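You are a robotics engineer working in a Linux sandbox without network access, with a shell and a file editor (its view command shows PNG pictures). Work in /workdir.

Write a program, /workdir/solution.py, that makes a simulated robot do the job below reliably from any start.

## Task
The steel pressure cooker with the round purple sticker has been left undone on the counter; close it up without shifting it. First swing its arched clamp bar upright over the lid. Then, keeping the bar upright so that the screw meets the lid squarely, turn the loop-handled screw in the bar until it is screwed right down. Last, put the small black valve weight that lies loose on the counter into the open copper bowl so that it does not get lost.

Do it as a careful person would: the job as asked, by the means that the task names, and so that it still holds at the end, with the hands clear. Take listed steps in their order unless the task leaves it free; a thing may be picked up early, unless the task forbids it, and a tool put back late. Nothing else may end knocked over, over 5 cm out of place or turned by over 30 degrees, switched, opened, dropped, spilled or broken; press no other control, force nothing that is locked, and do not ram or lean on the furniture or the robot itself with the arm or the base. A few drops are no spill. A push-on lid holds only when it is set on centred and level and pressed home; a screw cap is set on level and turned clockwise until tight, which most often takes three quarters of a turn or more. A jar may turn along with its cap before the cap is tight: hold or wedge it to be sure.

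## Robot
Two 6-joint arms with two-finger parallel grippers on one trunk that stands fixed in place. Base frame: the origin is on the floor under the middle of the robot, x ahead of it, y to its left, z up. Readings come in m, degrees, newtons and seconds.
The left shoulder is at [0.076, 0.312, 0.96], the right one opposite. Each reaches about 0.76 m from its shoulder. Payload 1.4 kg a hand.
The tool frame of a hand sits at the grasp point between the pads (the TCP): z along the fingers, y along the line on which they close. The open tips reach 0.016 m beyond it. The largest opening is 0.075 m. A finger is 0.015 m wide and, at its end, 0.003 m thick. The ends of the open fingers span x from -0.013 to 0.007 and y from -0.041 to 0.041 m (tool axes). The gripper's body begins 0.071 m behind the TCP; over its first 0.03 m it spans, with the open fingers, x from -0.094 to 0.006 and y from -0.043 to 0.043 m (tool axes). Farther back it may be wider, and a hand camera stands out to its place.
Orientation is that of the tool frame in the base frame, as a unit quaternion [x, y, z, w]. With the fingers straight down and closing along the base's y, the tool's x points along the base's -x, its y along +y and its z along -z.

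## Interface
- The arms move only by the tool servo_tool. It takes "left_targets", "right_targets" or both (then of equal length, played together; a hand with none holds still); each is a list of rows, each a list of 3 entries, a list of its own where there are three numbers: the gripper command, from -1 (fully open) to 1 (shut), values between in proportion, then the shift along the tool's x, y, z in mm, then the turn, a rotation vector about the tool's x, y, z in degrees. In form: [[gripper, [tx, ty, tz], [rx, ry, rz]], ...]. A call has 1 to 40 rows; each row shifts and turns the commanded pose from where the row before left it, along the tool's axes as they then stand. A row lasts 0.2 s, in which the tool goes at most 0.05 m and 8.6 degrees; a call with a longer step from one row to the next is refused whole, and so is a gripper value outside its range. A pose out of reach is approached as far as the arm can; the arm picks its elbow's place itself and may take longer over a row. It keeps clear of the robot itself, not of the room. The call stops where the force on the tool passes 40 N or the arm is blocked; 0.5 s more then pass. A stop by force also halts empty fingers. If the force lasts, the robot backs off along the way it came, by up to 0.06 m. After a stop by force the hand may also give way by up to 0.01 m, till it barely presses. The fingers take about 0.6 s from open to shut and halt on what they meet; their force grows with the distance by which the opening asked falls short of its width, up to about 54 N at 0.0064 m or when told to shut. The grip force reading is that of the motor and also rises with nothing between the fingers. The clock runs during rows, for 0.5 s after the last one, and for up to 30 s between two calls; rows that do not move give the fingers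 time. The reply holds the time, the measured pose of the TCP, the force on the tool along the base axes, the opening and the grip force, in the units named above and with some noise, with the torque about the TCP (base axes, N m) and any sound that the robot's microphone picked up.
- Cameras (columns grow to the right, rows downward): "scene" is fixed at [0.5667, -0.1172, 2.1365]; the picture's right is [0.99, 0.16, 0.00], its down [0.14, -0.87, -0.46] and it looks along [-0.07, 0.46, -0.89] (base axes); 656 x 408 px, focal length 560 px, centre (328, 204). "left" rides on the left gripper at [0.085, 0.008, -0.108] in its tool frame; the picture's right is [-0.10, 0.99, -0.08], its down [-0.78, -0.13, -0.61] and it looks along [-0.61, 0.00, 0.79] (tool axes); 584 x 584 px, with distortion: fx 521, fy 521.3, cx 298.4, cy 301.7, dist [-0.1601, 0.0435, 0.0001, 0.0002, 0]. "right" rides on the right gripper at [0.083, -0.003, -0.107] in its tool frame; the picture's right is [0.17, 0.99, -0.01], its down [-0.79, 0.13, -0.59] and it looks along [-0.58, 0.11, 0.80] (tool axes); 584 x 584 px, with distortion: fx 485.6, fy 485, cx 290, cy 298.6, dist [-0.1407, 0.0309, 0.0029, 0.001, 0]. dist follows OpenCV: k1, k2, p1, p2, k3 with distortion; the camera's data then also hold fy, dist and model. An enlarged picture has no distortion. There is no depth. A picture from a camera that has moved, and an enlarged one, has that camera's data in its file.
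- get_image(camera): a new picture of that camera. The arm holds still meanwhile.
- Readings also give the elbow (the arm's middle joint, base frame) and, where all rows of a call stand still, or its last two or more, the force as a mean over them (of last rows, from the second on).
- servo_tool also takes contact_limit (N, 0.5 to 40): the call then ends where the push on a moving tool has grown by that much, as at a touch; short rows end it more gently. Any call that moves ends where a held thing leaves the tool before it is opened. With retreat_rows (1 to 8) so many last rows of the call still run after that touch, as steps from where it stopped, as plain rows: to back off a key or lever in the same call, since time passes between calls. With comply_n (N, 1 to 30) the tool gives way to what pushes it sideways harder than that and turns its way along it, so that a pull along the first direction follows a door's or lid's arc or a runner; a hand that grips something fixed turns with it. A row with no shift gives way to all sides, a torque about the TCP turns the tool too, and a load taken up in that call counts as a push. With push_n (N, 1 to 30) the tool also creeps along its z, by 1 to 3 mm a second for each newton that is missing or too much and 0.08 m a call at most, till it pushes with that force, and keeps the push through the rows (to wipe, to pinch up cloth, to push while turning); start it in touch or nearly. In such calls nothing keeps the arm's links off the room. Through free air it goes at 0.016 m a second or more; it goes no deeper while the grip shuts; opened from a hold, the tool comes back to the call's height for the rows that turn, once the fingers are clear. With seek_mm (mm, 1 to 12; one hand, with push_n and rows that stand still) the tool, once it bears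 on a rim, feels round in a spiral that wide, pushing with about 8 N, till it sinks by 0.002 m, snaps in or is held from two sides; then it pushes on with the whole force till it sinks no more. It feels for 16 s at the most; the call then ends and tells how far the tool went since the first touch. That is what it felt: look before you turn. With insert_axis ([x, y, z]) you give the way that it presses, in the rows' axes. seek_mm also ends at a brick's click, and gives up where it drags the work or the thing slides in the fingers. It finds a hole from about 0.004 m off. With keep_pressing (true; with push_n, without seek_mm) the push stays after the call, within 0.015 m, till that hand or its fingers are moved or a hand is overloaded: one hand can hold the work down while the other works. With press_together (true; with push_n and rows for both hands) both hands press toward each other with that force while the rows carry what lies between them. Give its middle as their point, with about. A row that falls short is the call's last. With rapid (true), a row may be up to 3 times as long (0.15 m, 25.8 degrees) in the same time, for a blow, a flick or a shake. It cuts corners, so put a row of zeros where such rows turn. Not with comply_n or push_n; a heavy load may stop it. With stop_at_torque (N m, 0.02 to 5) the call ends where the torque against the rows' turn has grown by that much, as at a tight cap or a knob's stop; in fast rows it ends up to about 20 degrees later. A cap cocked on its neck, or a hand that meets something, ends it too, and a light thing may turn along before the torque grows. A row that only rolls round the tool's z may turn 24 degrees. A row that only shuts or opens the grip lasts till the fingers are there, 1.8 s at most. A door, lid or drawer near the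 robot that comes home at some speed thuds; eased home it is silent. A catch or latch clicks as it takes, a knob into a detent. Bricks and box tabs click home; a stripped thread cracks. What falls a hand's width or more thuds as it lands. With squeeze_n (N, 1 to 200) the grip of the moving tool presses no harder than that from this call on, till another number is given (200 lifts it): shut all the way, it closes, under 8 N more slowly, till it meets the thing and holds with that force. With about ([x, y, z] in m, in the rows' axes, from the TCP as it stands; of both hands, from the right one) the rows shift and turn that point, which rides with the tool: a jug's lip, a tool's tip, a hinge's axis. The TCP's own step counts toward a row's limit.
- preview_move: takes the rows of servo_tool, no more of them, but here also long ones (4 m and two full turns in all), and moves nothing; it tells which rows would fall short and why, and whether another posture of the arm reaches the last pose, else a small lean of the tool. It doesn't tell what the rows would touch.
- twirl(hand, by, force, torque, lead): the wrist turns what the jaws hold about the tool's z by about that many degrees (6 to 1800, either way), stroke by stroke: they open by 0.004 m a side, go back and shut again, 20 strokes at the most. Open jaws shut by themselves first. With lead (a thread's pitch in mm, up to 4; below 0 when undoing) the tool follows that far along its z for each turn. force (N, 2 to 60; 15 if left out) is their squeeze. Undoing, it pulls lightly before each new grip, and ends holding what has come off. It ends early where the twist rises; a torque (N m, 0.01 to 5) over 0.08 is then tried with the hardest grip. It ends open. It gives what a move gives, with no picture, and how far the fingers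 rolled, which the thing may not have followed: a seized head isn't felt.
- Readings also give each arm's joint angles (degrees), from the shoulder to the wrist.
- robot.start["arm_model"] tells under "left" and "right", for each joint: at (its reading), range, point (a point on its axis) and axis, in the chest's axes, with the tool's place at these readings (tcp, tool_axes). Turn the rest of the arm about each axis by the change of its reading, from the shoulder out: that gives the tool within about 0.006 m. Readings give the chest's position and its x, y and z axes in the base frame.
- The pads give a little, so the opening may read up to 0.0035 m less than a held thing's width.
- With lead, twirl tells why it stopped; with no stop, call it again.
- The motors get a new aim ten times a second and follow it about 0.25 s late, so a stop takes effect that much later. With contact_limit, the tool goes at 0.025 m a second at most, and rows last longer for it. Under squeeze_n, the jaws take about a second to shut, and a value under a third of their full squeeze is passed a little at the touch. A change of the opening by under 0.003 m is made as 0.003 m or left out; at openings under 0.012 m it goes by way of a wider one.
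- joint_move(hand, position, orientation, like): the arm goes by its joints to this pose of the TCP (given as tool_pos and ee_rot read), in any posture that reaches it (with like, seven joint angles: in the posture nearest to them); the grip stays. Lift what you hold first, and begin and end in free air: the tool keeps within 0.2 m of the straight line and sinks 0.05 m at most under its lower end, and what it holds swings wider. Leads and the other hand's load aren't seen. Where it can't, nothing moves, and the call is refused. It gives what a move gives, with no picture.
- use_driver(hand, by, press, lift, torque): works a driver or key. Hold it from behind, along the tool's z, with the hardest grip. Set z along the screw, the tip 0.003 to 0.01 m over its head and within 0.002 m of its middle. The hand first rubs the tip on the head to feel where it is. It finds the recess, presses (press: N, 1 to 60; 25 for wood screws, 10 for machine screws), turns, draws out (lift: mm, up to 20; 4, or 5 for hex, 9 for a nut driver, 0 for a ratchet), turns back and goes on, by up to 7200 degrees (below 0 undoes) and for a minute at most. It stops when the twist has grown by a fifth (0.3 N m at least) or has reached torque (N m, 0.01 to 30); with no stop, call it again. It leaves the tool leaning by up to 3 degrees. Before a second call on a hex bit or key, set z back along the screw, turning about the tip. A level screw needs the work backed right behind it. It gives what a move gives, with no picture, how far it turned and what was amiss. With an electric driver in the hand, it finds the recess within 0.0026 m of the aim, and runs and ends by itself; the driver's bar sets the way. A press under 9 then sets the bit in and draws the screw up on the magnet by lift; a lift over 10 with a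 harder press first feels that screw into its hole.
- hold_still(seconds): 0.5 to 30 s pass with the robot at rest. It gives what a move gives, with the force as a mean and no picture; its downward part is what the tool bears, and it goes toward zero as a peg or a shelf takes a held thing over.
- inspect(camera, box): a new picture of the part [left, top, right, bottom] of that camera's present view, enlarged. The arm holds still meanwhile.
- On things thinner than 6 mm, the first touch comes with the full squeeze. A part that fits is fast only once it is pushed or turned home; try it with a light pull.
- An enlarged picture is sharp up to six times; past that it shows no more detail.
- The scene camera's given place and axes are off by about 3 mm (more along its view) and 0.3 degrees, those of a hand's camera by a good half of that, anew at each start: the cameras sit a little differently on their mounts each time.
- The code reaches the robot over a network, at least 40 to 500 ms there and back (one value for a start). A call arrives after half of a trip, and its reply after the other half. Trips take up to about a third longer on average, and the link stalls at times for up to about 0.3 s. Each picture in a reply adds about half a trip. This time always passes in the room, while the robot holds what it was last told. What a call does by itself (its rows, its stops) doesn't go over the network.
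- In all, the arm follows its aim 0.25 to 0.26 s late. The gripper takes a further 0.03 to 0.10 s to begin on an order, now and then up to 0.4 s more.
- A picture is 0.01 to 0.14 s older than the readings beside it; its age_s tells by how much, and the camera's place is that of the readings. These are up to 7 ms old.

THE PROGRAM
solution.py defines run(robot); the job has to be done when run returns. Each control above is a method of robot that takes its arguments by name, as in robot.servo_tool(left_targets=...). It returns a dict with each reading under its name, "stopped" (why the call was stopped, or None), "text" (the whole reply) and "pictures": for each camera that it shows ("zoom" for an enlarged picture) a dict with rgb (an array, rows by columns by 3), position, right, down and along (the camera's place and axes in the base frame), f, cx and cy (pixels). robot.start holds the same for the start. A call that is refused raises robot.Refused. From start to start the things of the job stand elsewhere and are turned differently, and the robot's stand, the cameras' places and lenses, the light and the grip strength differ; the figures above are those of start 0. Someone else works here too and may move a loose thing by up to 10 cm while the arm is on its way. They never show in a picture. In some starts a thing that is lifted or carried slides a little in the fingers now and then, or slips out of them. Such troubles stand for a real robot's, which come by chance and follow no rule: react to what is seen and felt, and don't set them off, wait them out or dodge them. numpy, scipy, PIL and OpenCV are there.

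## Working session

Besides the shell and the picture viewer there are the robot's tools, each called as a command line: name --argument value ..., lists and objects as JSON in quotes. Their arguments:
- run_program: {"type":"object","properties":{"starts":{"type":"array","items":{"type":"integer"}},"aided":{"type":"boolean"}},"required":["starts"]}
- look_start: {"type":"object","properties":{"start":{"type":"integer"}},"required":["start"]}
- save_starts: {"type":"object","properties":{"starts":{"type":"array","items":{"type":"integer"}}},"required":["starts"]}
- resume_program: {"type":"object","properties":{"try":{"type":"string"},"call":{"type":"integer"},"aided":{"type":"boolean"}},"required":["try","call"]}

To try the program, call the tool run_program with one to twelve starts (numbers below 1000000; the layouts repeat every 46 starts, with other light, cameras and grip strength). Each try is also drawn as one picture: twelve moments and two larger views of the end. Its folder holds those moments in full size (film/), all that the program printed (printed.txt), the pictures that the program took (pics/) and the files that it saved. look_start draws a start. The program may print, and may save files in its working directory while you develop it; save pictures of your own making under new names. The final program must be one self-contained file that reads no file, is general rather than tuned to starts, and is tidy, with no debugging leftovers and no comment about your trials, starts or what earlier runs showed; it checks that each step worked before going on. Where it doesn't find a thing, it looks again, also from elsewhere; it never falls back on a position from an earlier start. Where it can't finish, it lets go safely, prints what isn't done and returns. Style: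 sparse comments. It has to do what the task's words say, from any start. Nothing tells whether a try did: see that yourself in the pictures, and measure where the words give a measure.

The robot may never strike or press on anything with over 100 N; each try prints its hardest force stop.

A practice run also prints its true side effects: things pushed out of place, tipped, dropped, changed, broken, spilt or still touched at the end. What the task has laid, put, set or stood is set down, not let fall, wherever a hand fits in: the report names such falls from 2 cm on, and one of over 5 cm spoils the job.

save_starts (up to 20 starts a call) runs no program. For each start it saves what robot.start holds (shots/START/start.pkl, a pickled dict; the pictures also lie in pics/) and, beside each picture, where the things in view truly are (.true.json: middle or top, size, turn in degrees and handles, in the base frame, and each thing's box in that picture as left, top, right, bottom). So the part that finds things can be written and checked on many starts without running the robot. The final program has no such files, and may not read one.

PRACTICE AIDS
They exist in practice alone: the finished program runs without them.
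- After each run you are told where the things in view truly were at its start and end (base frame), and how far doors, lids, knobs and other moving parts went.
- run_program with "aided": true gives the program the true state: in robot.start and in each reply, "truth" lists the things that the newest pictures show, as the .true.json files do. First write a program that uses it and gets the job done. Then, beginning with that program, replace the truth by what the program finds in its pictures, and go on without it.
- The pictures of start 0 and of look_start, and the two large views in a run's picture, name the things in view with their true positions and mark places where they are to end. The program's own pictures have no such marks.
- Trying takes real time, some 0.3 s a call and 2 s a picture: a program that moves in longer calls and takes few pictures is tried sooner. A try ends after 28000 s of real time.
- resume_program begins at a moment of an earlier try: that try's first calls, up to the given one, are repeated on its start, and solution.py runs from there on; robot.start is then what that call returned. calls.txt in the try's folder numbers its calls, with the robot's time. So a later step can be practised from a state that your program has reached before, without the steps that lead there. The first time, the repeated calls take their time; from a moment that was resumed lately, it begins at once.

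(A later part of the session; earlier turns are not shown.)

```bash
cd /workdir/dev; cat src/e_find.py src/f_plan.py
```

```text
# ---------------------------------------------------------------- finding things

WORKPLACE, WORKPLACE_SIZE = (0.58, 0.1), (0.42, 0.95)
LID_SPREAD = Cooker(0.01, 0.01, 0, 0, 0, 0, 0, 0)
COOKER_SPREAD = Cooker(0.01, 0.01, 0, 0, 4, 4, 10, 0.002)
BOWL_SPREAD = Bowl(0.01, 0.01, 0, 0, 0.02, 0.02)
WEIGHT_SPREAD = Weight(0.005, 0.005, 0, 0, 10)


def cooker_guesses(scene):
    top = scene.from_above(np.r_[WORKPLACE, 1.04], WORKPLACE_SIZE, 0.002)
    field, lid_height, guesses = top.directions(1), COUNTER_HEIGHT + HINGE_HEIGHT + LID_HEIGHT, []
    for pixel, radius, _ in top.circles(np.arange(24, 39, 0.7), 14):
        scale = radius * top.eye[2] / (top.focal * LID_RADIUS + radius * lid_height)
        x, y, _ = top.on_level(pixel, lid_height * scale)
        models = [Cooker(x, y, 0, scale, yaw, tilt, 135, 0.013) for yaw in range(0, 360, 4) for tilt in (70, 0)]
        guesses.append(best_fit(sorted(models, key=lambda m: top.agreement(field, m))[-8:],
                                Cooker(0.01, 0.01, 0, 0.04, 4, 3, 20, 0), top, 4))
    return sorted(guesses, key=lambda model: -support(model, top))


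def posed(cooker, view, leeway=18):
    """The cooker as it stands in this picture, searched for part by part near its last known place."""
    lids = [Lid(*cooker)._replace(x=cooker.x + x, y=cooker.y + y) for x, y in product((-0.008, 0, 0.008), repeat=2)]
    lid, field = best_fit(lids, LID_SPREAD, view, 12, 9), view.directions(2)
    yokes = [Yoke(*lid)._replace(yaw=lid.yaw + more, tilt=tilt)
             for more in range(-leeway, leeway + 1, 2) for tilt in range(0, 72, 2)]
    yokes = view.likeliest(field, yokes, 8, lambda a, b: abs(a.yaw - b.yaw) + abs(a.tilt - b.tilt) > 7)
    models = [Cooker(*yoke)._replace(loop=yoke.loop + more) for yoke in yokes for more in range(-90, 90, 4)]
    models = view.likeliest(field, models, 8, lambda a, b: length(np.subtract(a, b)) > 9)
    fits = [refine(model, COOKER_SPREAD, [view])[0] for model in models + [Cooker(*lid)]]
    return max(fits, key=lambda fit: support(fit, view) - 0.003 * abs(fit.yaw - cooker.yaw))


def measured(guess, view):
    """Like posed, but the cooker's size and the screw's lift are found as well."""
    spread = COOKER_SPREAD._replace(scale=0.03, lift=0.003)
    fits = [best_fit([cooker._replace(scale=cooker.scale + more) for more in np.arange(-0.03, 0.031, 0.01)], spread, view, 12)
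            for cooker in (guess, posed(guess, view))]
    cooker = posed(max(fits, key=lambda fit: support(fit, view)), view)
    return best_fit([cooker._replace(lift=lift) for lift in np.arange(0, 0.016, 0.002)], spread, view, 0)


def bowl_guesses(scene, cooker):
    level = Bowl(*WORKPLACE, cooker.counter, cooker.scale)
    top = scene.from_above(level.middle, WORKPLACE_SIZE, 0.002)
    guesses = []
    for pixel, _, _ in top.circles(cooker.scale * np.array([28, 29, 30]), 25):
        x, y, _ = top.on_level(pixel, level.middle[2])
        guesses.append(refine(level._replace(x=x, y=y), BOWL_SPREAD, [top])[0])
    return sorted(guesses, key=lambda bowl: -bowl_likeness(bowl, top))


def bowl_likeness(bowl, view):
    wall = np.vstack([ring(bowl.middle, r * bowl.scale)[0] for r in (0.02, 0.035, 0.05)])
    red, green, blue = np.log(view.at(view.rgb, view.project(wall)) + 10.0).T
    return support(bowl, view) * np.clip(np.median(red - green) / 0.4, 0, 1)


def colours_around(view, middle, radii):
    return np.array([view.at(view.rgb, view.project(ring(middle, radius)[0])) for radius in radii], float)


def hue(colours):
    tones = np.log(colours + 15)
    return tones - tones.mean(-1, keepdims=True)


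def warmth(colours):
    return np.maximum(np.float32(colours[..., 0]) - colours[..., 2], 0) + 5


def darkness(weight, view):
    """How much darker than the ground the head's flank is; glare may make its top look bright."""
    light = np.log(colours_around(view, weight.head, weight.scale * np.r_[0.007:0.0115:0.0005, 0.018]).max(-1) + 15)
    return np.median(light[-1]) - np.percentile(light[:-1].min(0), 60)


def blackness(weight, view):
    """From 0 to 1: how plainly a dark, colourless thing lies here, with wood or copper around it."""
    inside, around = (colours_around(view, weight.middle, weight.scale * np.linspace(first, first + 0.006, 7))
                      for first in (0.002, 0.016))
    cold = 1 - np.percentile(warmth(inside), 70) / np.percentile(warmth(around), 30)
    dark = 1 - (np.percentile(inside[..., 0], 15) + 5) / (np.median(around[..., 0]) + 5)
    return max(cold, 0) * np.clip(2 * dark, 0, 1)


def black_spots(top, level):
    warm = warmth(top.rgb)
    lack = cv2.medianBlur(np.uint8(warm.clip(0, 255)), 31) / cv2.GaussianBlur(warm, (0, 0), 3.5)
    rows, columns = np.nonzero((lack == cv2.dilate(lack, np.ones((11, 11)))) & (lack > 1.25))
    spots = [level.moved_to(top.on_level(pixel, level.middle[2])) for pixel in columns + 1j * rows]
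    return [(blackness(spot, top), spot) for spot in spots]


def weight_guesses(view, cooker):
    """Round or black spots of the weight's size with the counter's colour all around, likeliest first."""
    level = Weight(*WORKPLACE, cooker.counter, cooker.scale)
    top = view.from_above(level.head, WORKPLACE_SIZE, 0.0015)
    spots = [(0.7 * black, spot) for black, spot in black_spots(top, level)]
    for pixel, _, roundness in top.circles(cooker.scale * np.array([5.8, 6.5, 7.2]), 150):
        spot = level.moved_to(top.on_level(pixel, level.head[2]))
        spots.append((roundness * (0.5 + np.clip(darkness(spot, top), 0, 0.5)), spot))
    wood = np.median(hue(colours_around(view, cooker.point(-HINGE_HEIGHT), (0.13, 0.15, 0.17))), (0, 1))

    def likeness(score, spot):
        ground = hue(colours_around(top, spot.head, (0.018, 0.024, 0.03)))
        return score * np.exp(-(length(ground - wood) / 0.2)**2).mean()

    kept = []
    for score, spot in sorted(((likeness(score, spot), spot) for score, spot in spots), reverse=True):
        in_reach = min(length(spot.middle - arm_root(side)) for side in SIDES) < 0.8
        if (score > 0.15 and in_reach and view.at(view.clear, view.project(spot.middle))
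                and all(length(spot.middle - other.middle) > 0.015 for other in kept)):
            kept.append(spot)
    return kept


def is_weight(weight, view):
    return support(weight, view) > 0.35 and max(darkness(weight, view), blackness(weight, view)) > 0.4


def weight_poses(weight):
    return [weight._replace(yaw=yaw, lean=lean) for yaw, lean in [(0, 0), (0, 180), *product(range(0, 360, 20), [80])]]


# ---------------------------------------------------------------- planning

STAND_OFF, SINK = 0.085, 0.005
PUSH_GAP = 0.006
PUSH_RADIUS = 0.029
STROKE_END = 140
WEDGE = turn(Y, 15)


def swing_pose(cooker, height, tilt, way, slant):
    """The fingers hold the screw at this height, coming from the given way, slant degrees off its axis."""
    axes = cooker.frame(tilt) @ attitude(way, 90 - slant)
    return cooker.point(height, tilt) - 0.007 * axes[:, 2], axes


def approach(pose):
    return [pose, backed_off(pose, STAND_OFF)]


def swing_options(side, cooker, usable):
    """Holds on the boss (in the loop's plane) and on the spindle (across it), cheapest first."""
    straight = bearing(cooker.hinge - arm_root(side)) - cooker.yaw
    options = []
    for on_boss in (True, False):
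        height = BOSS_HEIGHT + cooker.lift - (0 if on_boss else 0.021)
        ways = cooker.loop + np.array([0, 180]) + (90 if on_boss else 0)
        slants = range(-30, 91, 10) if on_boss else range(60, 101, 10)
        starts = [s for s in product(ways, range(-36, 37, 12), slants)
                  if usable(approach(swing_pose(cooker, height, cooker.tilt, s[0] + s[1], s[2])))]
        ends = [e for e in product(range(-45, 46, 5), range(60, 111, 3))
                if usable([swing_pose(cooker, height, 0, straight + e[0], e[1])])]
        for (way, skew, slant), (yaw, last_slant) in product(starts, ends):
            twist, slip = wrap(straight + yaw - way - skew), last_slant - slant
            cost = abs(twist) + 0.5 * abs(slip) + 0.02 * yaw**2
            if on_boss and skew + twist < 30:
                cost += 0.1 * skew**2
            elif not on_boss and abs(skew + twist) < 40:
                cost += 0.02 * (skew**2 + (skew + twist)**2 + (slant - 90)**2)
            else:
                continue
            options.append((cost, height, way + skew, twist, slant, slip))
    return sorted(options)


def plan_swing(arm, cooker):
    """The cost of the best hold, the opening that it needs, and the hand's pose for each tilt of the bar."""
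    for spare, margin, room, penalty in ((0.018, 10, 0.022, 0), (0.01, 7, 0.014, 20), (0.003, 4, 0.007, 50),
                                         (-0.015, 2, 0.007, 100)):
        def usable(poses):
            bodies = (pos + BODY @ axes.T for pos, axes in poses)
            return arm.reaches(poses, spare, margin) and all(
                min(cooker.pot_clearance(body), body[:, 2].min() - cooker.counter) > room for body in bodies)

        for cost, height, way, twist, slant, slip in swing_options(arm.side, cooker, usable)[:600]:
            def pose_at(seen, tilt):
                done = 1 - tilt / cooker.tilt
                return swing_pose(seen, height, tilt, way + done * twist, slant + done * slip)

            if usable([pose_at(cooker, tilt) for tilt in np.linspace(0, cooker.tilt, 12)]):
                return cost + penalty, 0.07 if height > BOSS_HEIGHT + cooker.lift - 0.01 else 0.028, pose_at
    return np.inf, None, None


def stroke_point(angle, radius):
    """The fingertip's place (ahead, left) on its clockwise way round the screw; 0 degrees is nearest the robot."""
    if angle < -20:
        return np.array([np.interp(angle, [-60, -20], [-0.015, -0.94 * radius]),
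                         radius * (1.3 * np.radians(angle + 20) - 0.34)])
    return radius * heading(180 - angle)[:2]


def push_pose(cooker, axes, point):
    ahead = turn(UP, bearing(axes @ WEDGE[:, 2]))
    return cooker.point(LOOP_HEIGHT + cooker.lift) + ahead[:, :2] @ point - axes @ TIP, axes


def plan_push(arm, cooker):
    """Tool axes whose pushes on the loop press the bar against its stop, with their cost."""
    points = [stroke_point(angle, PUSH_RADIUS * cooker.scale) for angle in (STROKE_END, 90, -70)]
    upright = cooker._replace(tilt=0)

    def axes_for(skew, pitch, roll):
        return attitude(cooker.yaw + 180 - skew, pitch, roll) @ WEDGE.T

    def cost(skew, pitch, roll):
        poses = [push_pose(cooker, axes_for(skew, pitch, roll), point) for point in points]
        room = min(upright.clearance(pos - cooker.lift * UP + BODY @ axes.T) for pos, axes in poses)
        return (max(arm.strain(pose) for pose in poses) + shortfall(room, 0.02, 0.005)
                + ((skew - 38) / 15)**2 + ((pitch - 8) / 12)**2 + ((roll + 60) / 20)**2)

    value, best = cheapest(cost, range(-30, 51, 20), (-12, 0, 12), (-60, -80))
    return value, axes_for(*best)


HOLD = np.array([0, 0, 0.006])
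PICK_GAP, RELEASE_GAP = 0.044, 0.032


def crowding(cooker, side, pose, gap):
    return shortfall(min(cooker.clearance(pose[0] + hand_points(gap)[::2] @ pose[1].T),
                         cooker.clearance(arm_points(side, pose)) - 0.035), 0.028, 0.004)


def plan_release(arm, bowl, cooker):
    """The pose that holds the weight lowest in the bowl, with its cost."""
    points = np.r_[hand_points(RELEASE_GAP) - HOLD, BALL * 0.009]
    straight = bearing(bowl.middle - arm_root(arm.side))

    def pose_for(yaw, pitch, roll, offset):
        axes, spot = attitude(straight + yaw, pitch, roll), bowl.middle + offset * bowl.scale * heading(straight)
        return spot - bowl.headroom(spot + points @ axes.T, 0.002) * UP - axes @ HOLD, axes

    def cost(yaw, pitch, roll, offset):
        pos, axes = pose = pose_for(yaw, pitch, roll, offset)
        fall = (pos + axes @ HOLD)[2] - bowl.floor - 0.013
        return (arm.strain(pose) + crowding(cooker, arm.side, pose, RELEASE_GAP) + (fall / 0.006)**2
                + (offset / 0.024)**6 + (roll / 20)**2 + (yaw / 40)**2 + ((pitch - 60) / 40)**2)

    value, best = cheapest(cost, (0, -25, 25), range(10, 71, 6), (0, -35, 35), (-0.025, 0))
    return value, pose_for(*best)


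def plan_pick(arm, weight, bowl, cooker):
    """The pose that pinches the weight, as level and as like the pose of release as may be, with its cost."""
    release_cost, release = plan_release(arm, bowl, cooker)
    fingers, body, spot = finger_points(0.03) - HOLD, BODY - HOLD, 0.6 * weight.middle + 0.4 * weight.head
    straight = bearing(spot - arm_root(arm.side))

    def pose_for(yaw, pitch, roll):
        axes = attitude(straight + yaw, pitch, roll)
        low = min(bowl.headroom(spot + fingers @ axes.T, 0), bowl.headroom(spot + body @ axes.T, 0.007))
        return spot - min(low, 0) * UP - axes @ HOLD, axes

    def cost(yaw, pitch, roll):
        pos, axes = pose = pose_for(yaw, pitch, roll)
        high = (pos + axes @ HOLD - spot)[2]
        return (arm.strain(pose) + arm.strain(hover(pose))
                + max(crowding(cooker, arm.side, p, PICK_GAP) for p in (pose, hover(pose)))
                + (high / 0.003)**2 + (axes[2, 1] / 0.25)**2 + (yaw / 40)**2 + length(axes[2] - release[1][2])**2)

    value, best = cheapest(cost, (0, -15, 15, -40, 40), range(20, 71, 10), range(-75, 76, 15))
    return value + release_cost, pose_for(*best)


def hover(pose, part=1.0):
    return raised(backed_off(pose, 0.04 * part), 0.035 * part)
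```

```bash
cd /workdir/dev; cat src/g_job.py src/z_spy.py
```

```text
# ---------------------------------------------------------------- the job

UPRIGHT = 11
SHUT = 4
ATTEMPTS = 5
LOOKOUTS = [(swing, -45, 110, 68, 90, roll) for roll in (90, -90) for swing in (0, 35, -35)]


class Job:
    def __init__(self, robot):
        self.robot = robot
        self.arms = {side: Arm(robot, side) for side in SIDES}
        self.pictures = dict(robot.start["pictures"])
        self.cooker = self.bowl = self.busy = None
        self.seats = []

    # ---- looking

    def view_of(self, camera, picture):
        if camera in self.arms:
            arm = self.arms[camera]
            view, hidden = View.of(picture, arm.reading[0]), hand_parts(arm.reading, arm.gap)[:3]
        else:
            view, hidden = View.of(picture), [part for arm in self.arms.values() for part in hand_parts(arm.pose, 0)[2:]]
        for part in hidden:
            view.hide(part)
        return view

    def look(self, camera):
        self.pictures[camera] = self.robot.get_image(camera=camera)["pictures"][camera]
        return self.view_of(camera, self.pictures[camera])

    def zoom(self, camera, middle, radius):
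        box = box_around(self.pictures[camera], middle, radius)
        return self.view_of(camera, self.robot.inspect(camera=camera, box=box)["pictures"]["zoom"])

    def align(self, arm, model, least=0.3):
        """Learn the hand's error from its view of a known thing. Gives that view, or None if the thing isn't there."""
        view = self.look(arm.side)
        error = hand_error(model, view, arm.error, arm.doubt * ERROR_SPREAD)
        if support(model, view, error) < least:
            return None
        arm.error, arm.doubt = error, 0.4
        return view

    def search(self, spot, name):
        """Look with the fixed camera, then again with the arms elsewhere, and through the hands' cameras."""
        self.withdraw()
        found = spot("scene")
        for arm, posture in product(self.arms.values(), LOOKOUTS):
            if found:
                break
            arm.take(posture)
            found = spot("scene") or self.cooker and self.spot_by_hand(arm, spot)
            arm.take([0, *FOLDED])
        if not found:
            raise Failed(f"the {name} is not in sight")
        return found

    def spot_by_hand(self, arm, spot):
        found = spot(arm.side)
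        if found:
            view = self.align(arm, self.cooker) or self.look(arm.side)
            x, y, _ = view.on_level(view.project(found.middle), found.middle[2], arm.error)
            return found._replace(x=x, y=y)
        return None

    def spot_cooker(self, camera):
        if camera != "scene":
            return None
        known = [self.cooker] if self.cooker else []
        for guess in known + cooker_guesses(self.look(camera))[:3]:
            view = self.zoom(camera, guess.point(0.06, guess.tilt), 0.16)
            cooker = measured(guess, view)
            if support(cooker, view) > 0.45:
                return cooker.facing(known[0].yaw if known else 180)
        return None

    def spot_bowl(self, camera):
        for guess in bowl_guesses(self.look(camera), self.cooker)[:3]:
            view = self.zoom(camera, guess.middle, 0.12)
            bowl = best_fit([guess], BOWL_SPREAD, view, 10)
            if bowl_likeness(bowl, view) > 0.35:
                return bowl
        return None

    def spot_weight(self, camera):
        for guess in weight_guesses(self.look(camera), self.cooker)[:4]:
            view = self.zoom(camera, guess.middle, 0.09)
            weight = best_fit(weight_poses(guess), WEIGHT_SPREAD, view, 14, 20)
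            if is_weight(weight, view):
                return weight
        return None

    def weight_in_bowl(self):
        level = Weight(*self.bowl[:4])
        top = self.zoom("scene", self.bowl.middle, 0.12).from_above(level.middle, (0.08, 0.08), 0.0015)
        return any(black > 0.4 and length(spot.middle - level.middle) < 0.045 for black, spot in black_spots(top, level))

    def watch(self, arm=None):
        """Bring the cooker's state up to date, and with it the error of the hand that is near it."""
        view = self.zoom("scene", self.cooker.point(0.08, self.cooker.tilt), 0.145)
        cooker = posed(self.cooker, view)
        if support(cooker, view) < 0.3:
            raise Failed("the cooker is not where it was")
        if arm:
            cooker = cooker.seated_at(np.median(self.seats))
            close = self.align(arm, cooker, 0.25)
            if close is None:
                raise Failed("the hand's camera does not see the screw")
            views = [view, close]
            fits = [refine(cooker._replace(lift=cooker.lift + turns * THREAD_PITCH), COOKER_SPREAD, views,
                           arm.error, arm.doubt * ERROR_SPREAD, arm.error) for turns in (0, -0.5, 0.5, -1, 1)]
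            cooker, arm.error = max(fits, key=lambda fit: sum(support(fit[0], v, fit[1]) for v in views))
            self.seats = self.seats[-8:] + [cooker.seat]
        self.cooker = cooker.seated_at(np.median(self.seats))

    # ---- moving

    def room(self, arm, pose):
        hand = pose[0] + hand_points(arm.gap)[::3] @ pose[1].T
        return min(self.cooker.clearance(hand), self.cooker.clearance(arm_points(arm.side, pose)) - 0.035,
                   self.bowl.headroom(hand, 0) if self.bowl else hand[:, 2].min() - self.cooker.counter)

    def travel(self, arm, pose, room=0.06):
        """Go by the joints, along the shortest of a few routes that leaves about this much room."""
        if self.busy is not arm:
            self.withdraw()
        ends = arm.aim, arm.as_read(pose)
        first, last, *over = (solve_arm(arm.side, *nearest_pose(arm.side, *raised(end, height)))[0]
                              for height in (0, 0.09) for end in ends)
        folded = [np.r_[joints[0], FOLDED] for joints in (first, last)]
        routes = [[arm.truly(p) for p in joint_route(arm.side, [first, *out, *middle, *back, last])]
                  for out, middle, back in product(([], over[:1]), ([], folded[:1], folded), ([], over[1:]))]
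        self.busy, arm.lead, arm.doubt = arm, np.zeros(3), 1.0
        arm.follow(min(routes, key=lambda route: sum(1 + shortfall(self.room(arm, p), room, room / 5)**2 for p in route)))

    def withdraw(self):
        arm = self.busy
        if arm:
            self.travel(arm, arm.truly(place_arm(arm.side, [arm.posture[0], *FOLDED])[0]))
            self.busy = None
            arm.anchor()

    def raise_arms(self):
        for arm in self.arms.values():
            arm.take(arm.posture - [0, 20, 0, 0, 0, 0], [arm.posture[0], *FOLDED])
            arm.anchor()

    def best_arm(self, plan):
        (cost, *result), arm = min(((plan(arm), arm) for arm in self.arms.values()), key=lambda pair: pair[0][0])
        if not np.isfinite(cost):
            raise Failed("the work is out of reach")
        return arm, *result

    # ---- the bar

    def swing_bar(self):
        planned = self.cooker
        arm, opening, pose_at = self.best_arm(lambda arm: plan_swing(arm, planned))
        arm.jaws(opening)
        self.travel(arm, backed_off(pose_at(planned, planned.tilt), STAND_OFF))
        self.watch(arm)
        home = self.cooker
        if length(home.middle - planned.middle) > 0.015:
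            raise Failed("the cooker has been moved")
        try:
            for distance in (STAND_OFF, 0.055, 0.028, 0):
                arm.settle(backed_off(pose_at(home, home.tilt), distance))
                if 0 < distance < STAND_OFF and not self.align(arm, home, 0.22):
                    raise Failed("the screw is not where it was")
            arm.jaws(0, squeeze=5)
            self.lift_bar(arm, home, pose_at)
        finally:
            arm.jaws(opening)
            arm.track([backed_off(arm.pose, distance) for distance in (0.01, 0.03, 0.06, 0.09)], 0.01)
        self.cooker = self.cooker._replace(loop=home.loop)
        self.watch()

    def lift_bar(self, arm, home, pose_at):
        """Follow the bar's arc; wherever the pot begins to slide, the hand gives way by as much."""
        aimed, give = home.tilt, np.zeros(3)
        self.watch()
        for goal in (56, 40, 22, 8, 2, 0, -1):
            seen = self.cooker
            if arm.gap < 0.004:
                raise Failed("the screw is not between the fingers")
            if seen.tilt > 15:
                give += np.clip(home.point(0.13, seen.tilt) - seen.middle, -0.007, 0.007)
            if seen.tilt > max(goal, 1.5):
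                tilts = np.linspace(aimed, max(aimed - seen.tilt, -10) + goal, 5)[1:]
                poses = [raised(pose_at(home, tilt), -SINK * (1 - tilt / home.tilt)) for tilt in tilts]
                arm.follow([(pos + give, axes) for pos, axes in poses], 0.006)
                aimed, self.cooker = tilts[-1], seen._replace(tilt=goal, loop=home.loop)
                self.watch()

    # ---- the screw

    def check_upright(self):
        if self.cooker.tilt > UPRIGHT:
            raise Failed("the bar does not stay upright")

    def turn_screw(self):
        self.check_upright()
        arm, axes = self.best_arm(lambda arm: plan_push(arm, self.cooker))
        arm.jaws(PUSH_GAP)
        self.travel(arm, push_pose(self.cooker, axes, (-0.095, 0)))
        self.watch(arm)
        axes, tight = plan_push(arm, self.cooker)[1], False
        for _ in range(12):
            arm.settle(push_pose(self.cooker, axes, (-0.065, 0)), 0.015)
            self.watch(arm)
            self.check_upright()
            if tight and self.cooker.unscrewed < 2 * SHUT:
                return
            tight = self.stroke(arm, axes)
        raise Failed("the screw does not go down")

    def stroke(self, arm, axes):
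        """Push one end of the loop round by up to half a turn, by sight. Tells whether the screw came to its stop."""
        radius, path = PUSH_RADIUS * self.cooker.scale, self.cooker

        def move(points, step=0.006):
            arm.track([push_pose(path, axes, point) for point in points], step)

        loop_end = (bearing(axes @ WEDGE[:, 2]) + 90 - path.yaw - path.loop + 58) % 180 - 58
        tip = loop_end - np.interp(loop_end, [-20, 30, 70], [38, 45, 32])
        entry = stroke_point(tip, radius)
        move([(-0.065, entry[1]), (-0.05, entry[1]), entry], 0.012)
        shut_at, mark = loop_end + path.unscrewed, None
        last = shut_at + 25 if shut_at < STROKE_END + 30 else STROKE_END
        goal = max(min(shut_at - 30, loop_end + 70, last), tip + 1)
        try:
            while tip < last:
                move([stroke_point(angle, radius) for angle in np.linspace(tip, goal, int((goal - tip) / 20) + 2)[1:]])
                self.cooker, tip = self.cooker._replace(loop=path.loop - max(goal - loop_end, 0)), goal
                if tip == last:
                    break
                self.watch(arm)
                self.check_upright()
                seen = self.cooker
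                if mark and (length(seen.hinge - mark.hinge) > 0.0012 or mark.yaw - seen.yaw > 1.2):
                    break
                mark = None if seen.unscrewed > 90 else mark or (seen if seen.unscrewed < SHUT else None)
                step = np.clip(0.7 * min(seen.unscrewed, shut_at - tip - 10), 4, 60) if shut_at < last else 180
                goal = min(tip + step, last)
        finally:
            arm.lead = np.zeros(3)
            clear = stroke_point(min(tip, STROKE_END) - 25, radius + 0.003)
            move([clear, (-0.065, clear[1])], 0.01)
        return mark is not None

    def close_cooker(self):
        cooker = self.search(self.spot_cooker, "cooker")
        self.cooker, self.seats = cooker.seated_at(cooker.seat), [cooker.seat]
        self.bowl = self.spot_bowl("scene")
        if self.cooker.tilt > UPRIGHT:
            self.swing_bar()
        self.turn_screw()

    # ---- the weight

    def pick(self, arm, weight, pose):
        arm.jaws(PICK_GAP)
        self.travel(arm, hover(pose, 1.3))
        for part in (0.7, 0.3, 0):
            if not self.align(arm, weight):
                arm.follow([hover(pose, 1.3)])
                raise Failed("the weight is not where it was")
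            arm.settle(hover(pose, part))
        arm.jaws(0, squeeze=25)
        if arm.gap > 0.01:
            arm.follow([hover(pose, 0.3), hover(pose)], 0.01)
        if arm.gap < 0.01:
            raise Failed("the weight is not between the fingers")

    def place(self, arm):
        """Tells whether the bowl was there to take the weight."""
        pose = plan_release(arm, self.bowl, self.cooker)[1]
        self.travel(arm, raised(backed_off(pose, 0.03), self.bowl.middle[2] + 0.045 - pose[0][2]), 0.04)
        if not self.align(arm, self.bowl):
            return False
        pose = plan_release(arm, self.bowl, self.cooker)[1]
        above = self.bowl.middle[2] + 0.03 - pose[0][2]
        for part in (1, 0.6):
            arm.track([raised(pose, part * above)])
            if not self.align(arm, self.bowl):
                arm.follow([raised(pose, above + 0.02)])
                return False
        arm.settle(pose, 0.005)
        arm.jaws(RELEASE_GAP)
        arm.track([raised(pose, 0.01), raised(pose, above)], 0.008)
        return True

    def carry(self, arm, weight, pose):
        try:
            self.pick(arm, weight, pose)
            for _ in range(3):
                if self.place(arm):
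                    return
                self.travel(arm, hover(pose, 1.3), 0.04)
                self.bowl = self.spot_bowl("scene") or self.bowl
            raise Failed("the bowl is not where it was")
        finally:
            if arm.holding:
                self.travel(arm, hover(pose), 0.04)
                arm.settle(pose)
                arm.jaws(PICK_GAP)
                arm.follow([hover(pose, 1.3)])

    def stow_weight(self):
        self.bowl = self.search(self.spot_bowl, "bowl")
        if self.weight_in_bowl():
            return
        weight = self.search(self.spot_weight, "weight")
        arm, pose = self.best_arm(lambda arm: plan_pick(arm, weight, self.bowl, self.cooker))
        self.carry(arm, weight, pose)
        self.bowl = self.search(self.spot_bowl, "bowl")
        if not self.weight_in_bowl():
            raise Failed("the weight does not show in the bowl")

    def persist(self, step):
        for _ in range(ATTEMPTS):
            try:
                step()
                return True
            except (Failed, self.robot.Refused) as trouble:
                print("Trouble:", trouble)
        return False


def run(robot):
    job = Job(robot)
    job.persist(job.raise_arms)
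    if not job.persist(job.close_cooker):
        print("Not done: the cooker is not closed, and the valve weight is not in the bowl.")
    elif not job.persist(job.stow_weight):
        print("Not done: the cooker is closed, but the valve weight is not in the bowl.")
    else:
        print("Done: the cooker is closed and the valve weight is in the bowl.")
    job.persist(job.withdraw)


import pickle, time as _time, sys as _sys
LOG=open('log.txt','w')
def log(*a): print(*a,file=LOG,flush=True)
def r1(v,k=1000): return np.round(np.array(v)*k).astype(int).tolist()
class Spy:
    def __init__(s,robot):
        s.r=robot; s.start=robot.start; s.Refused=robot.Refused; s.th={}; s.pics=[]; s.n=0; s.stack=[]; s.job=None; s.t=0; s.note(robot.start,{}); s.c0=s.cooker()
    def note(s,r,kw):
        for t in r.get('truth',[]):
            for k in ('yoke','clamp screw','pressure cooker valve','copper weighing'):
                if t['name'].startswith(k): s.th[k.replace(' weighing','')]=dict(t,n=s.n)
        s.t=r.get('time',s.t)
        if 'left_tool_pos' in r: s.reading={k:v for k,v in r.items() if k.endswith(('tool_pos','ee_rot','gap'))}
        for k,p in r.get('pictures',{}).items():
            j=s.job
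            s.pics.append(dict(tag='/'.join(s.stack),n=s.n,name=k,camera=kw.get('camera'),cam=p,truth=dict(s.th),reading=s.reading,cooker=j and j.cooker and tuple(j.cooker),bowl=j and j.bowl and tuple(j.bowl),arms=j and {a.side:(a.error,a.doubt,a.gap) for a in j.arms.values()}))
    def __getattr__(s,n):
        def f(**kw):
            r=getattr(s.r,n)(**kw); s.n+=1; s.note(r,kw)
            if r.get('stopped') or 'out of reach' in r['text']: t=r['stopped'] or r['text'][r['text'].index('out of reach'):].split('\n')[0][48:]; log('STOP',s.n,t[:100])
            return r
        return f
    def cooker(s):
        if 'yoke' not in s.th or 'clamp screw' not in s.th: return None
        y,sc=s.th['yoke'],s.th['clamp screw']; piv=np.array(y['pivot']); lift=0.0141*sc['now']/1023; S=length(np.array(sc['centre'])-piv)/(0.1574+lift)
        return Cooker(piv[0],piv[1],piv[2]-0.9924*S,S,bearing(y['axis'])-90,y['now'],8+sc['now'],lift)
    def txt(s):
        c=s.cooker()
        return '%.0f/%.0f/%.0fmm/%.0f'%(c.tilt,c.loop-8,length(c.hinge-s.c0.hinge)*1000,wrap(c.yaw-s.c0.yaw)) if c else ''
def _wrap(name):
    old=getattr(Job,name)
    def f(self,*a,**k):
        S=self.robot; S.job=self; S.stack.append(name); out='EXC'
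        try: out=old(self,*a,**k); return out
        except Failed as e: out='FAILED '+str(e); raise
        finally:
            S.stack.pop(); c=self.cooker; arm=a[0] if a and isinstance(a[0],Arm) else None; t=''
            if name=='watch' and c: t='seen %.1f/%.0f(lift%+.0f) true %s'%(c.tilt,c.unscrewed,c.seat-self.seats[-1],S.txt()); S.pics[-1]['after']=tuple(c)
            if name in('watch','align') and arm: t+=' err %s %s'%(r1(arm.error[:3]),r1(arm.error[3:],10))
            if name in('watch','align') or name[:4]=='spot': t+=' sup %.2f'%LAST[0]
            if name=='align': S.pics[-1].update(model=(type(a[1]).__name__,tuple(a[1])),result=arm.error); t+=' '+type(a[1]).__name__+(' UNSEEN' if out is None else '')
            if name[:4]=='spot' and isinstance(out,tuple): S.pics[-1].update(model=(type(out).__name__,tuple(out)),result=None); t+=' %s'%np.round(out,3).tolist()
            if name=='spot_weight': w=S.th.get('pressure cooker valve',{}); t+=' true %s %s'%(w.get('centre'),w.get('tilt'))
            if name in('travel','pick','place'): t+=' %s %s gap %.1f'%(arm.side,r1(solve_arm(arm.side,*arm.reading)[0],1),arm.gap*1000)
            if name=='stroke': t+=' skew %.0f'%wrap(c.yaw+180-bearing(a[1]@WEDGE[:,2]))
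            if not (name=='align' and S.stack[-1]=='watch'): log(' '*len(S.stack)+name,S.n,t,out if isinstance(out,(str,bool,np.bool_)) else '')
    setattr(Job,name,f)
for _n in list(vars(Job)):
    if not _n.startswith('_') and _n not in('room','zoom','look','view_of','persist','best_arm','check_upright','search','withdraw') and callable(getattr(Job,_n)): _wrap(_n)
LAST=[0]; _support=support
def support(*a): LAST[0]=_support(*a); return LAST[0]
_send=Arm.send; SENT=[]
def _sd(self,rows,**k):
    aim=self.aim
    try: return _send(self,rows,**k)
    finally: SENT.append(dict(n=self.robot.n,tag='/'.join(self.robot.stack),side=self.side,aim=aim,reading=self.reading,joints=self.joints,gap=self.gap,error=self.error,lead=self.lead,grip=self.grip))
Arm.send=_sd
_run=run
ATTEMPTS=OPT.get('attempts',3)
if OPT.get('collect'):
    _stow=Job.stow_weight
    def _sw(self):
        if not hasattr(self,'collected'):
            self.collected=self.withdraw(); self.robot.stack.append('collect')
            for g in weight_guesses(self.look('scene'),self.cooker)[:6]: self.zoom('scene',g.middle,0.09); self.robot.pics[-1]['guess']=tuple(g)
            self.robot.stack.pop()
        _stow(self)
    Job.stow_weight=_sw
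if OPT.get('swing'): Job.turn_screw=lambda self:None
if OPT.get('noweight'): Job.stow_weight=lambda self:None
def run(robot):
    S=Spy(robot)
    try: _run(S)
    finally:
        pickle.dump(S.pics,open('data.pkl','wb')); pickle.dump(SENT,open('sent.pkl','wb')); print('END',S.txt(),'cpu %.0f'%_time.process_time())
```

```bash
cd /workdir/dev; cat show.py lg.py common.py build.py sent.py vis.py; ls ../runs | tail -20; df -h /workdir | tail -1
```

```text
# show.py run:call[:x] ... draws the saved pictures with the model held at that time
import build,sys
from vis import *
from common import montage
m=build.load('a_geom','b_arm','c_view','d_model','e_find','f_plan','g_job')
def reading(d,k): return np.array(d['reading'][k+'_tool_pos']),m.Rotation.from_quat(d['reading'][k+'_ee_rot']).as_matrix()
def view(d):
    k=d.get('camera') or d['name']; hand=k in m.SIDES
    V=m.View.of(d['cam'],reading(d,k)[0] if hand else None)
    if hand:
        for part in m.hand_parts(reading(d,k),d['reading'][k+'_finger_gap'])[:3]: V.hide(part)
    else:
        for k,(e,_,g) in (d['arms'] or {}).items():
            p,R=reading(d,k)
            for part in m.hand_parts((p+e[:3],m.turn(e[3:],1)@R),0)[2:]: V.hide(part)
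    return V
_C={}
def data(run):
    if run not in _C: _C.clear(); _C[run]=pickle.load(open(f'../runs/{run.replace("_","_start") if "start" not in run else run}/data.pkl','rb'))
    return _C[run]
if __name__=='__main__':
    ims=[]
    for a in sys.argv[1:]:
        run,ns=a.split(':'); D=data(run)
        for n in map(int,ns.split(',')):
            i=[k for k,d in enumerate(D) if d['n']<=n][-1]; d=D[i]; V=view(d); k=400/V.rgb.shape[0]
            if 'model' in d: im=draw(m,V,getattr(m,d['model'][0])(*d['model'][1]),d['result'],k)
            elif 'after' in d: im=draw(m,V,m.Cooker(*d['after']),None,k)
            elif d['name']=='zoom' and ('watch' in d['tag'] or 'find_cooker' in d['tag']) and D[min(i+1,len(D)-1)]['cooker']: im=draw(m,V,m.Cooker(*D[min(i+1,len(D)-1)]['cooker']),None,k)
            else: im=cv2.resize(V.rgb,None,fx=k,fy=k)
            if d['name']=='zoom': im=im[:,im.shape[1]//2-200:im.shape[1]//2+200].copy()
            if d['name']=='scene': im=cv2.resize(im,(400,250),interpolation=cv2.INTER_AREA)
            cv2.putText(im,'%s:%d'%(run,d['n']),(2,14),0,.5,(255,255,0)); ims.append(im)
    montage(ims,min(4,len(ims)),'../tmp/a.png')
# lg.py run... : compact trace of true state per look
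import sys,re,glob
for a in sys.argv[1:]:
    for p in sorted(glob.glob('/workdir/runs/%s/log.txt'%(a.replace('_','_start') if '_' in a else a+'_*'))):
        o=[]; last=None; lifts=[]; wrong=0
        for l in open(p):
            w=l.split(); k=re.search(r'seen (\S+)/(\S+)\(lift(\S+)\) true (\S*)',l)
            if k:
                t=(k[4] if '/' in k[4] else '%.0f/%s/0mm/0'%(float(k[1]),k[2])).replace('-0','0').replace('mm','').split('/')
                if 'err' in l: lifts.append(int(k[2])+int(k[3])-int(t[1])); wrong+=abs(int(k[2])-int(t[1]))>8
                s=(t[0],t[2],t[3])
                if s!=last: o.append('%s:%s'%(w[1],'/'.join(t)))
                last=s
            if w[0] in('swing_bar','stroke'): o.append('|')
            if 'FAILED' in l and 'FAILED' not in ''.join(o[-1:]) or 'UNSEEN' in l or 'STOP' in l: o.append('<%s %s %s>'%(w[0],w[1],l[l.find('FAILED'):][:60].strip() if 'FAILED' in l else 'UNSEEN' if 'UNSEEN' in l else l[9:70].strip()))
        print(p.split('/')[-2],' '.join(o),'LIFT',lifts and (min(lifts),sorted(lifts)[len(lifts)//2],max(lifts)),'wrong',wrong)
import pickle, json, numpy as np, cv2, glob, os
def load(s):
    st=pickle.load(open(f'/workdir/shots/{s}/start.pkl','rb'))
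    th={}
    for c in ['left','right','scene']:
        for t in json.load(open(f'/workdir/shots/{s}/pics/000_{c}.true.json'))['things']:
            th[t['name']]=t if c=='scene' else {k:v for k,v in t.items() if k!='box'}
    return st,th
def pick(th,key):
    for n,t in th.items():
        if n.startswith(key): return t
def starts():
    return sorted(int(os.path.basename(p)) for p in glob.glob('/workdir/shots/*'))
def montage(ims,cols,path):
    h=max(i.shape[0] for i in ims); w=max(i.shape[1] for i in ims)
    rows=(len(ims)+cols-1)//cols
    M=np.zeros((rows*h,cols*w,3),np.uint8)
    for k,i in enumerate(ims):
        M[k//cols*h:k//cols*h+i.shape[0],k%cols*w:k%cols*w+i.shape[1]]=i
    cv2.imwrite(path,M[...,::-1])
import sys,types
def load(*parts):
    m=types.ModuleType('m'); src=''.join(open(f'/workdir/dev/src/{p}.py').read() for p in parts)
    open('/workdir/tmp/_built.py','w').write(src)
    exec(compile(src,'/workdir/tmp/_built.py','exec'),m.__dict__); return m
from show import *
run=sys.argv[1]; a,b=map(int,sys.argv[2:4])
S=pickle.load(open('../runs/%s/sent.pkl'%run.replace('_','_start'),'rb'))
for e in S:
    if a<=e['n']<=b:
        ja,sp=m.solve_arm(e['side'],*e['aim']); jr=m.solve_arm(e['side'],*e['reading'])[0]
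        print(e['n'],'aim',np.int32((e['aim'][0]+e['error'][:3])*1000),'is',np.int32((e['reading'][0]+e['error'][:3])*1000),'lead',np.int32(e['lead']*1000),'sp%.0f'%(sp*1000),'dj',(ja-jr).round(1),'g%.0f'%(e['gap']*1000))
import numpy as np,cv2,pickle,glob
np.set_printoptions(precision=4,suppress=True,linewidth=160)
def true_cooker(m,th):
    y,sc=th['yoke'],th['clamp screw']
    piv=np.array(y['pivot']); lift=0.0141*sc['now']/1023
    S=m.length(np.array(sc['centre'])-piv)/(0.1574+lift)
    return m.Cooker(piv[0],piv[1],piv[2]-0.9924*S,S,m.bearing(y['axis'])-90,y['now'],(8+sc['now'])%180,lift)
def draw(m,V,model,err=None,k=1,im=None):
    im=cv2.resize(V.rgb,None,fx=k,fy=k,interpolation=cv2.INTER_CUBIC if k>1 else cv2.INTER_AREA) if im is None else im
    p,n,sh=V.trace(model,err); b=V.match(model,err)[0]
    for q,t,w in zip(p[sh],n[sh]*1j,b[sh]):
        a=((q+.5+.5j)*k-.5-.5j)
        cv2.line(im,*[(int(z.real*16),int(z.imag*16)) for z in (a-t*1.2,a+t*1.2)],(0,255,0) if w>0.3 else (255,0,0),1,cv2.LINE_AA,4)
    return im
015_start4
015_start44
015_start7
015_start9
016_start16
016_start2
016_start28
016_start44
017_start10
017_start13
017_start19
017_start20
017_start23
017_start32
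017_start39
017_start42
017_start45
017_start5
017_start6
017_start74
/dev/vda        252G  4.5G   77G   6% /
```

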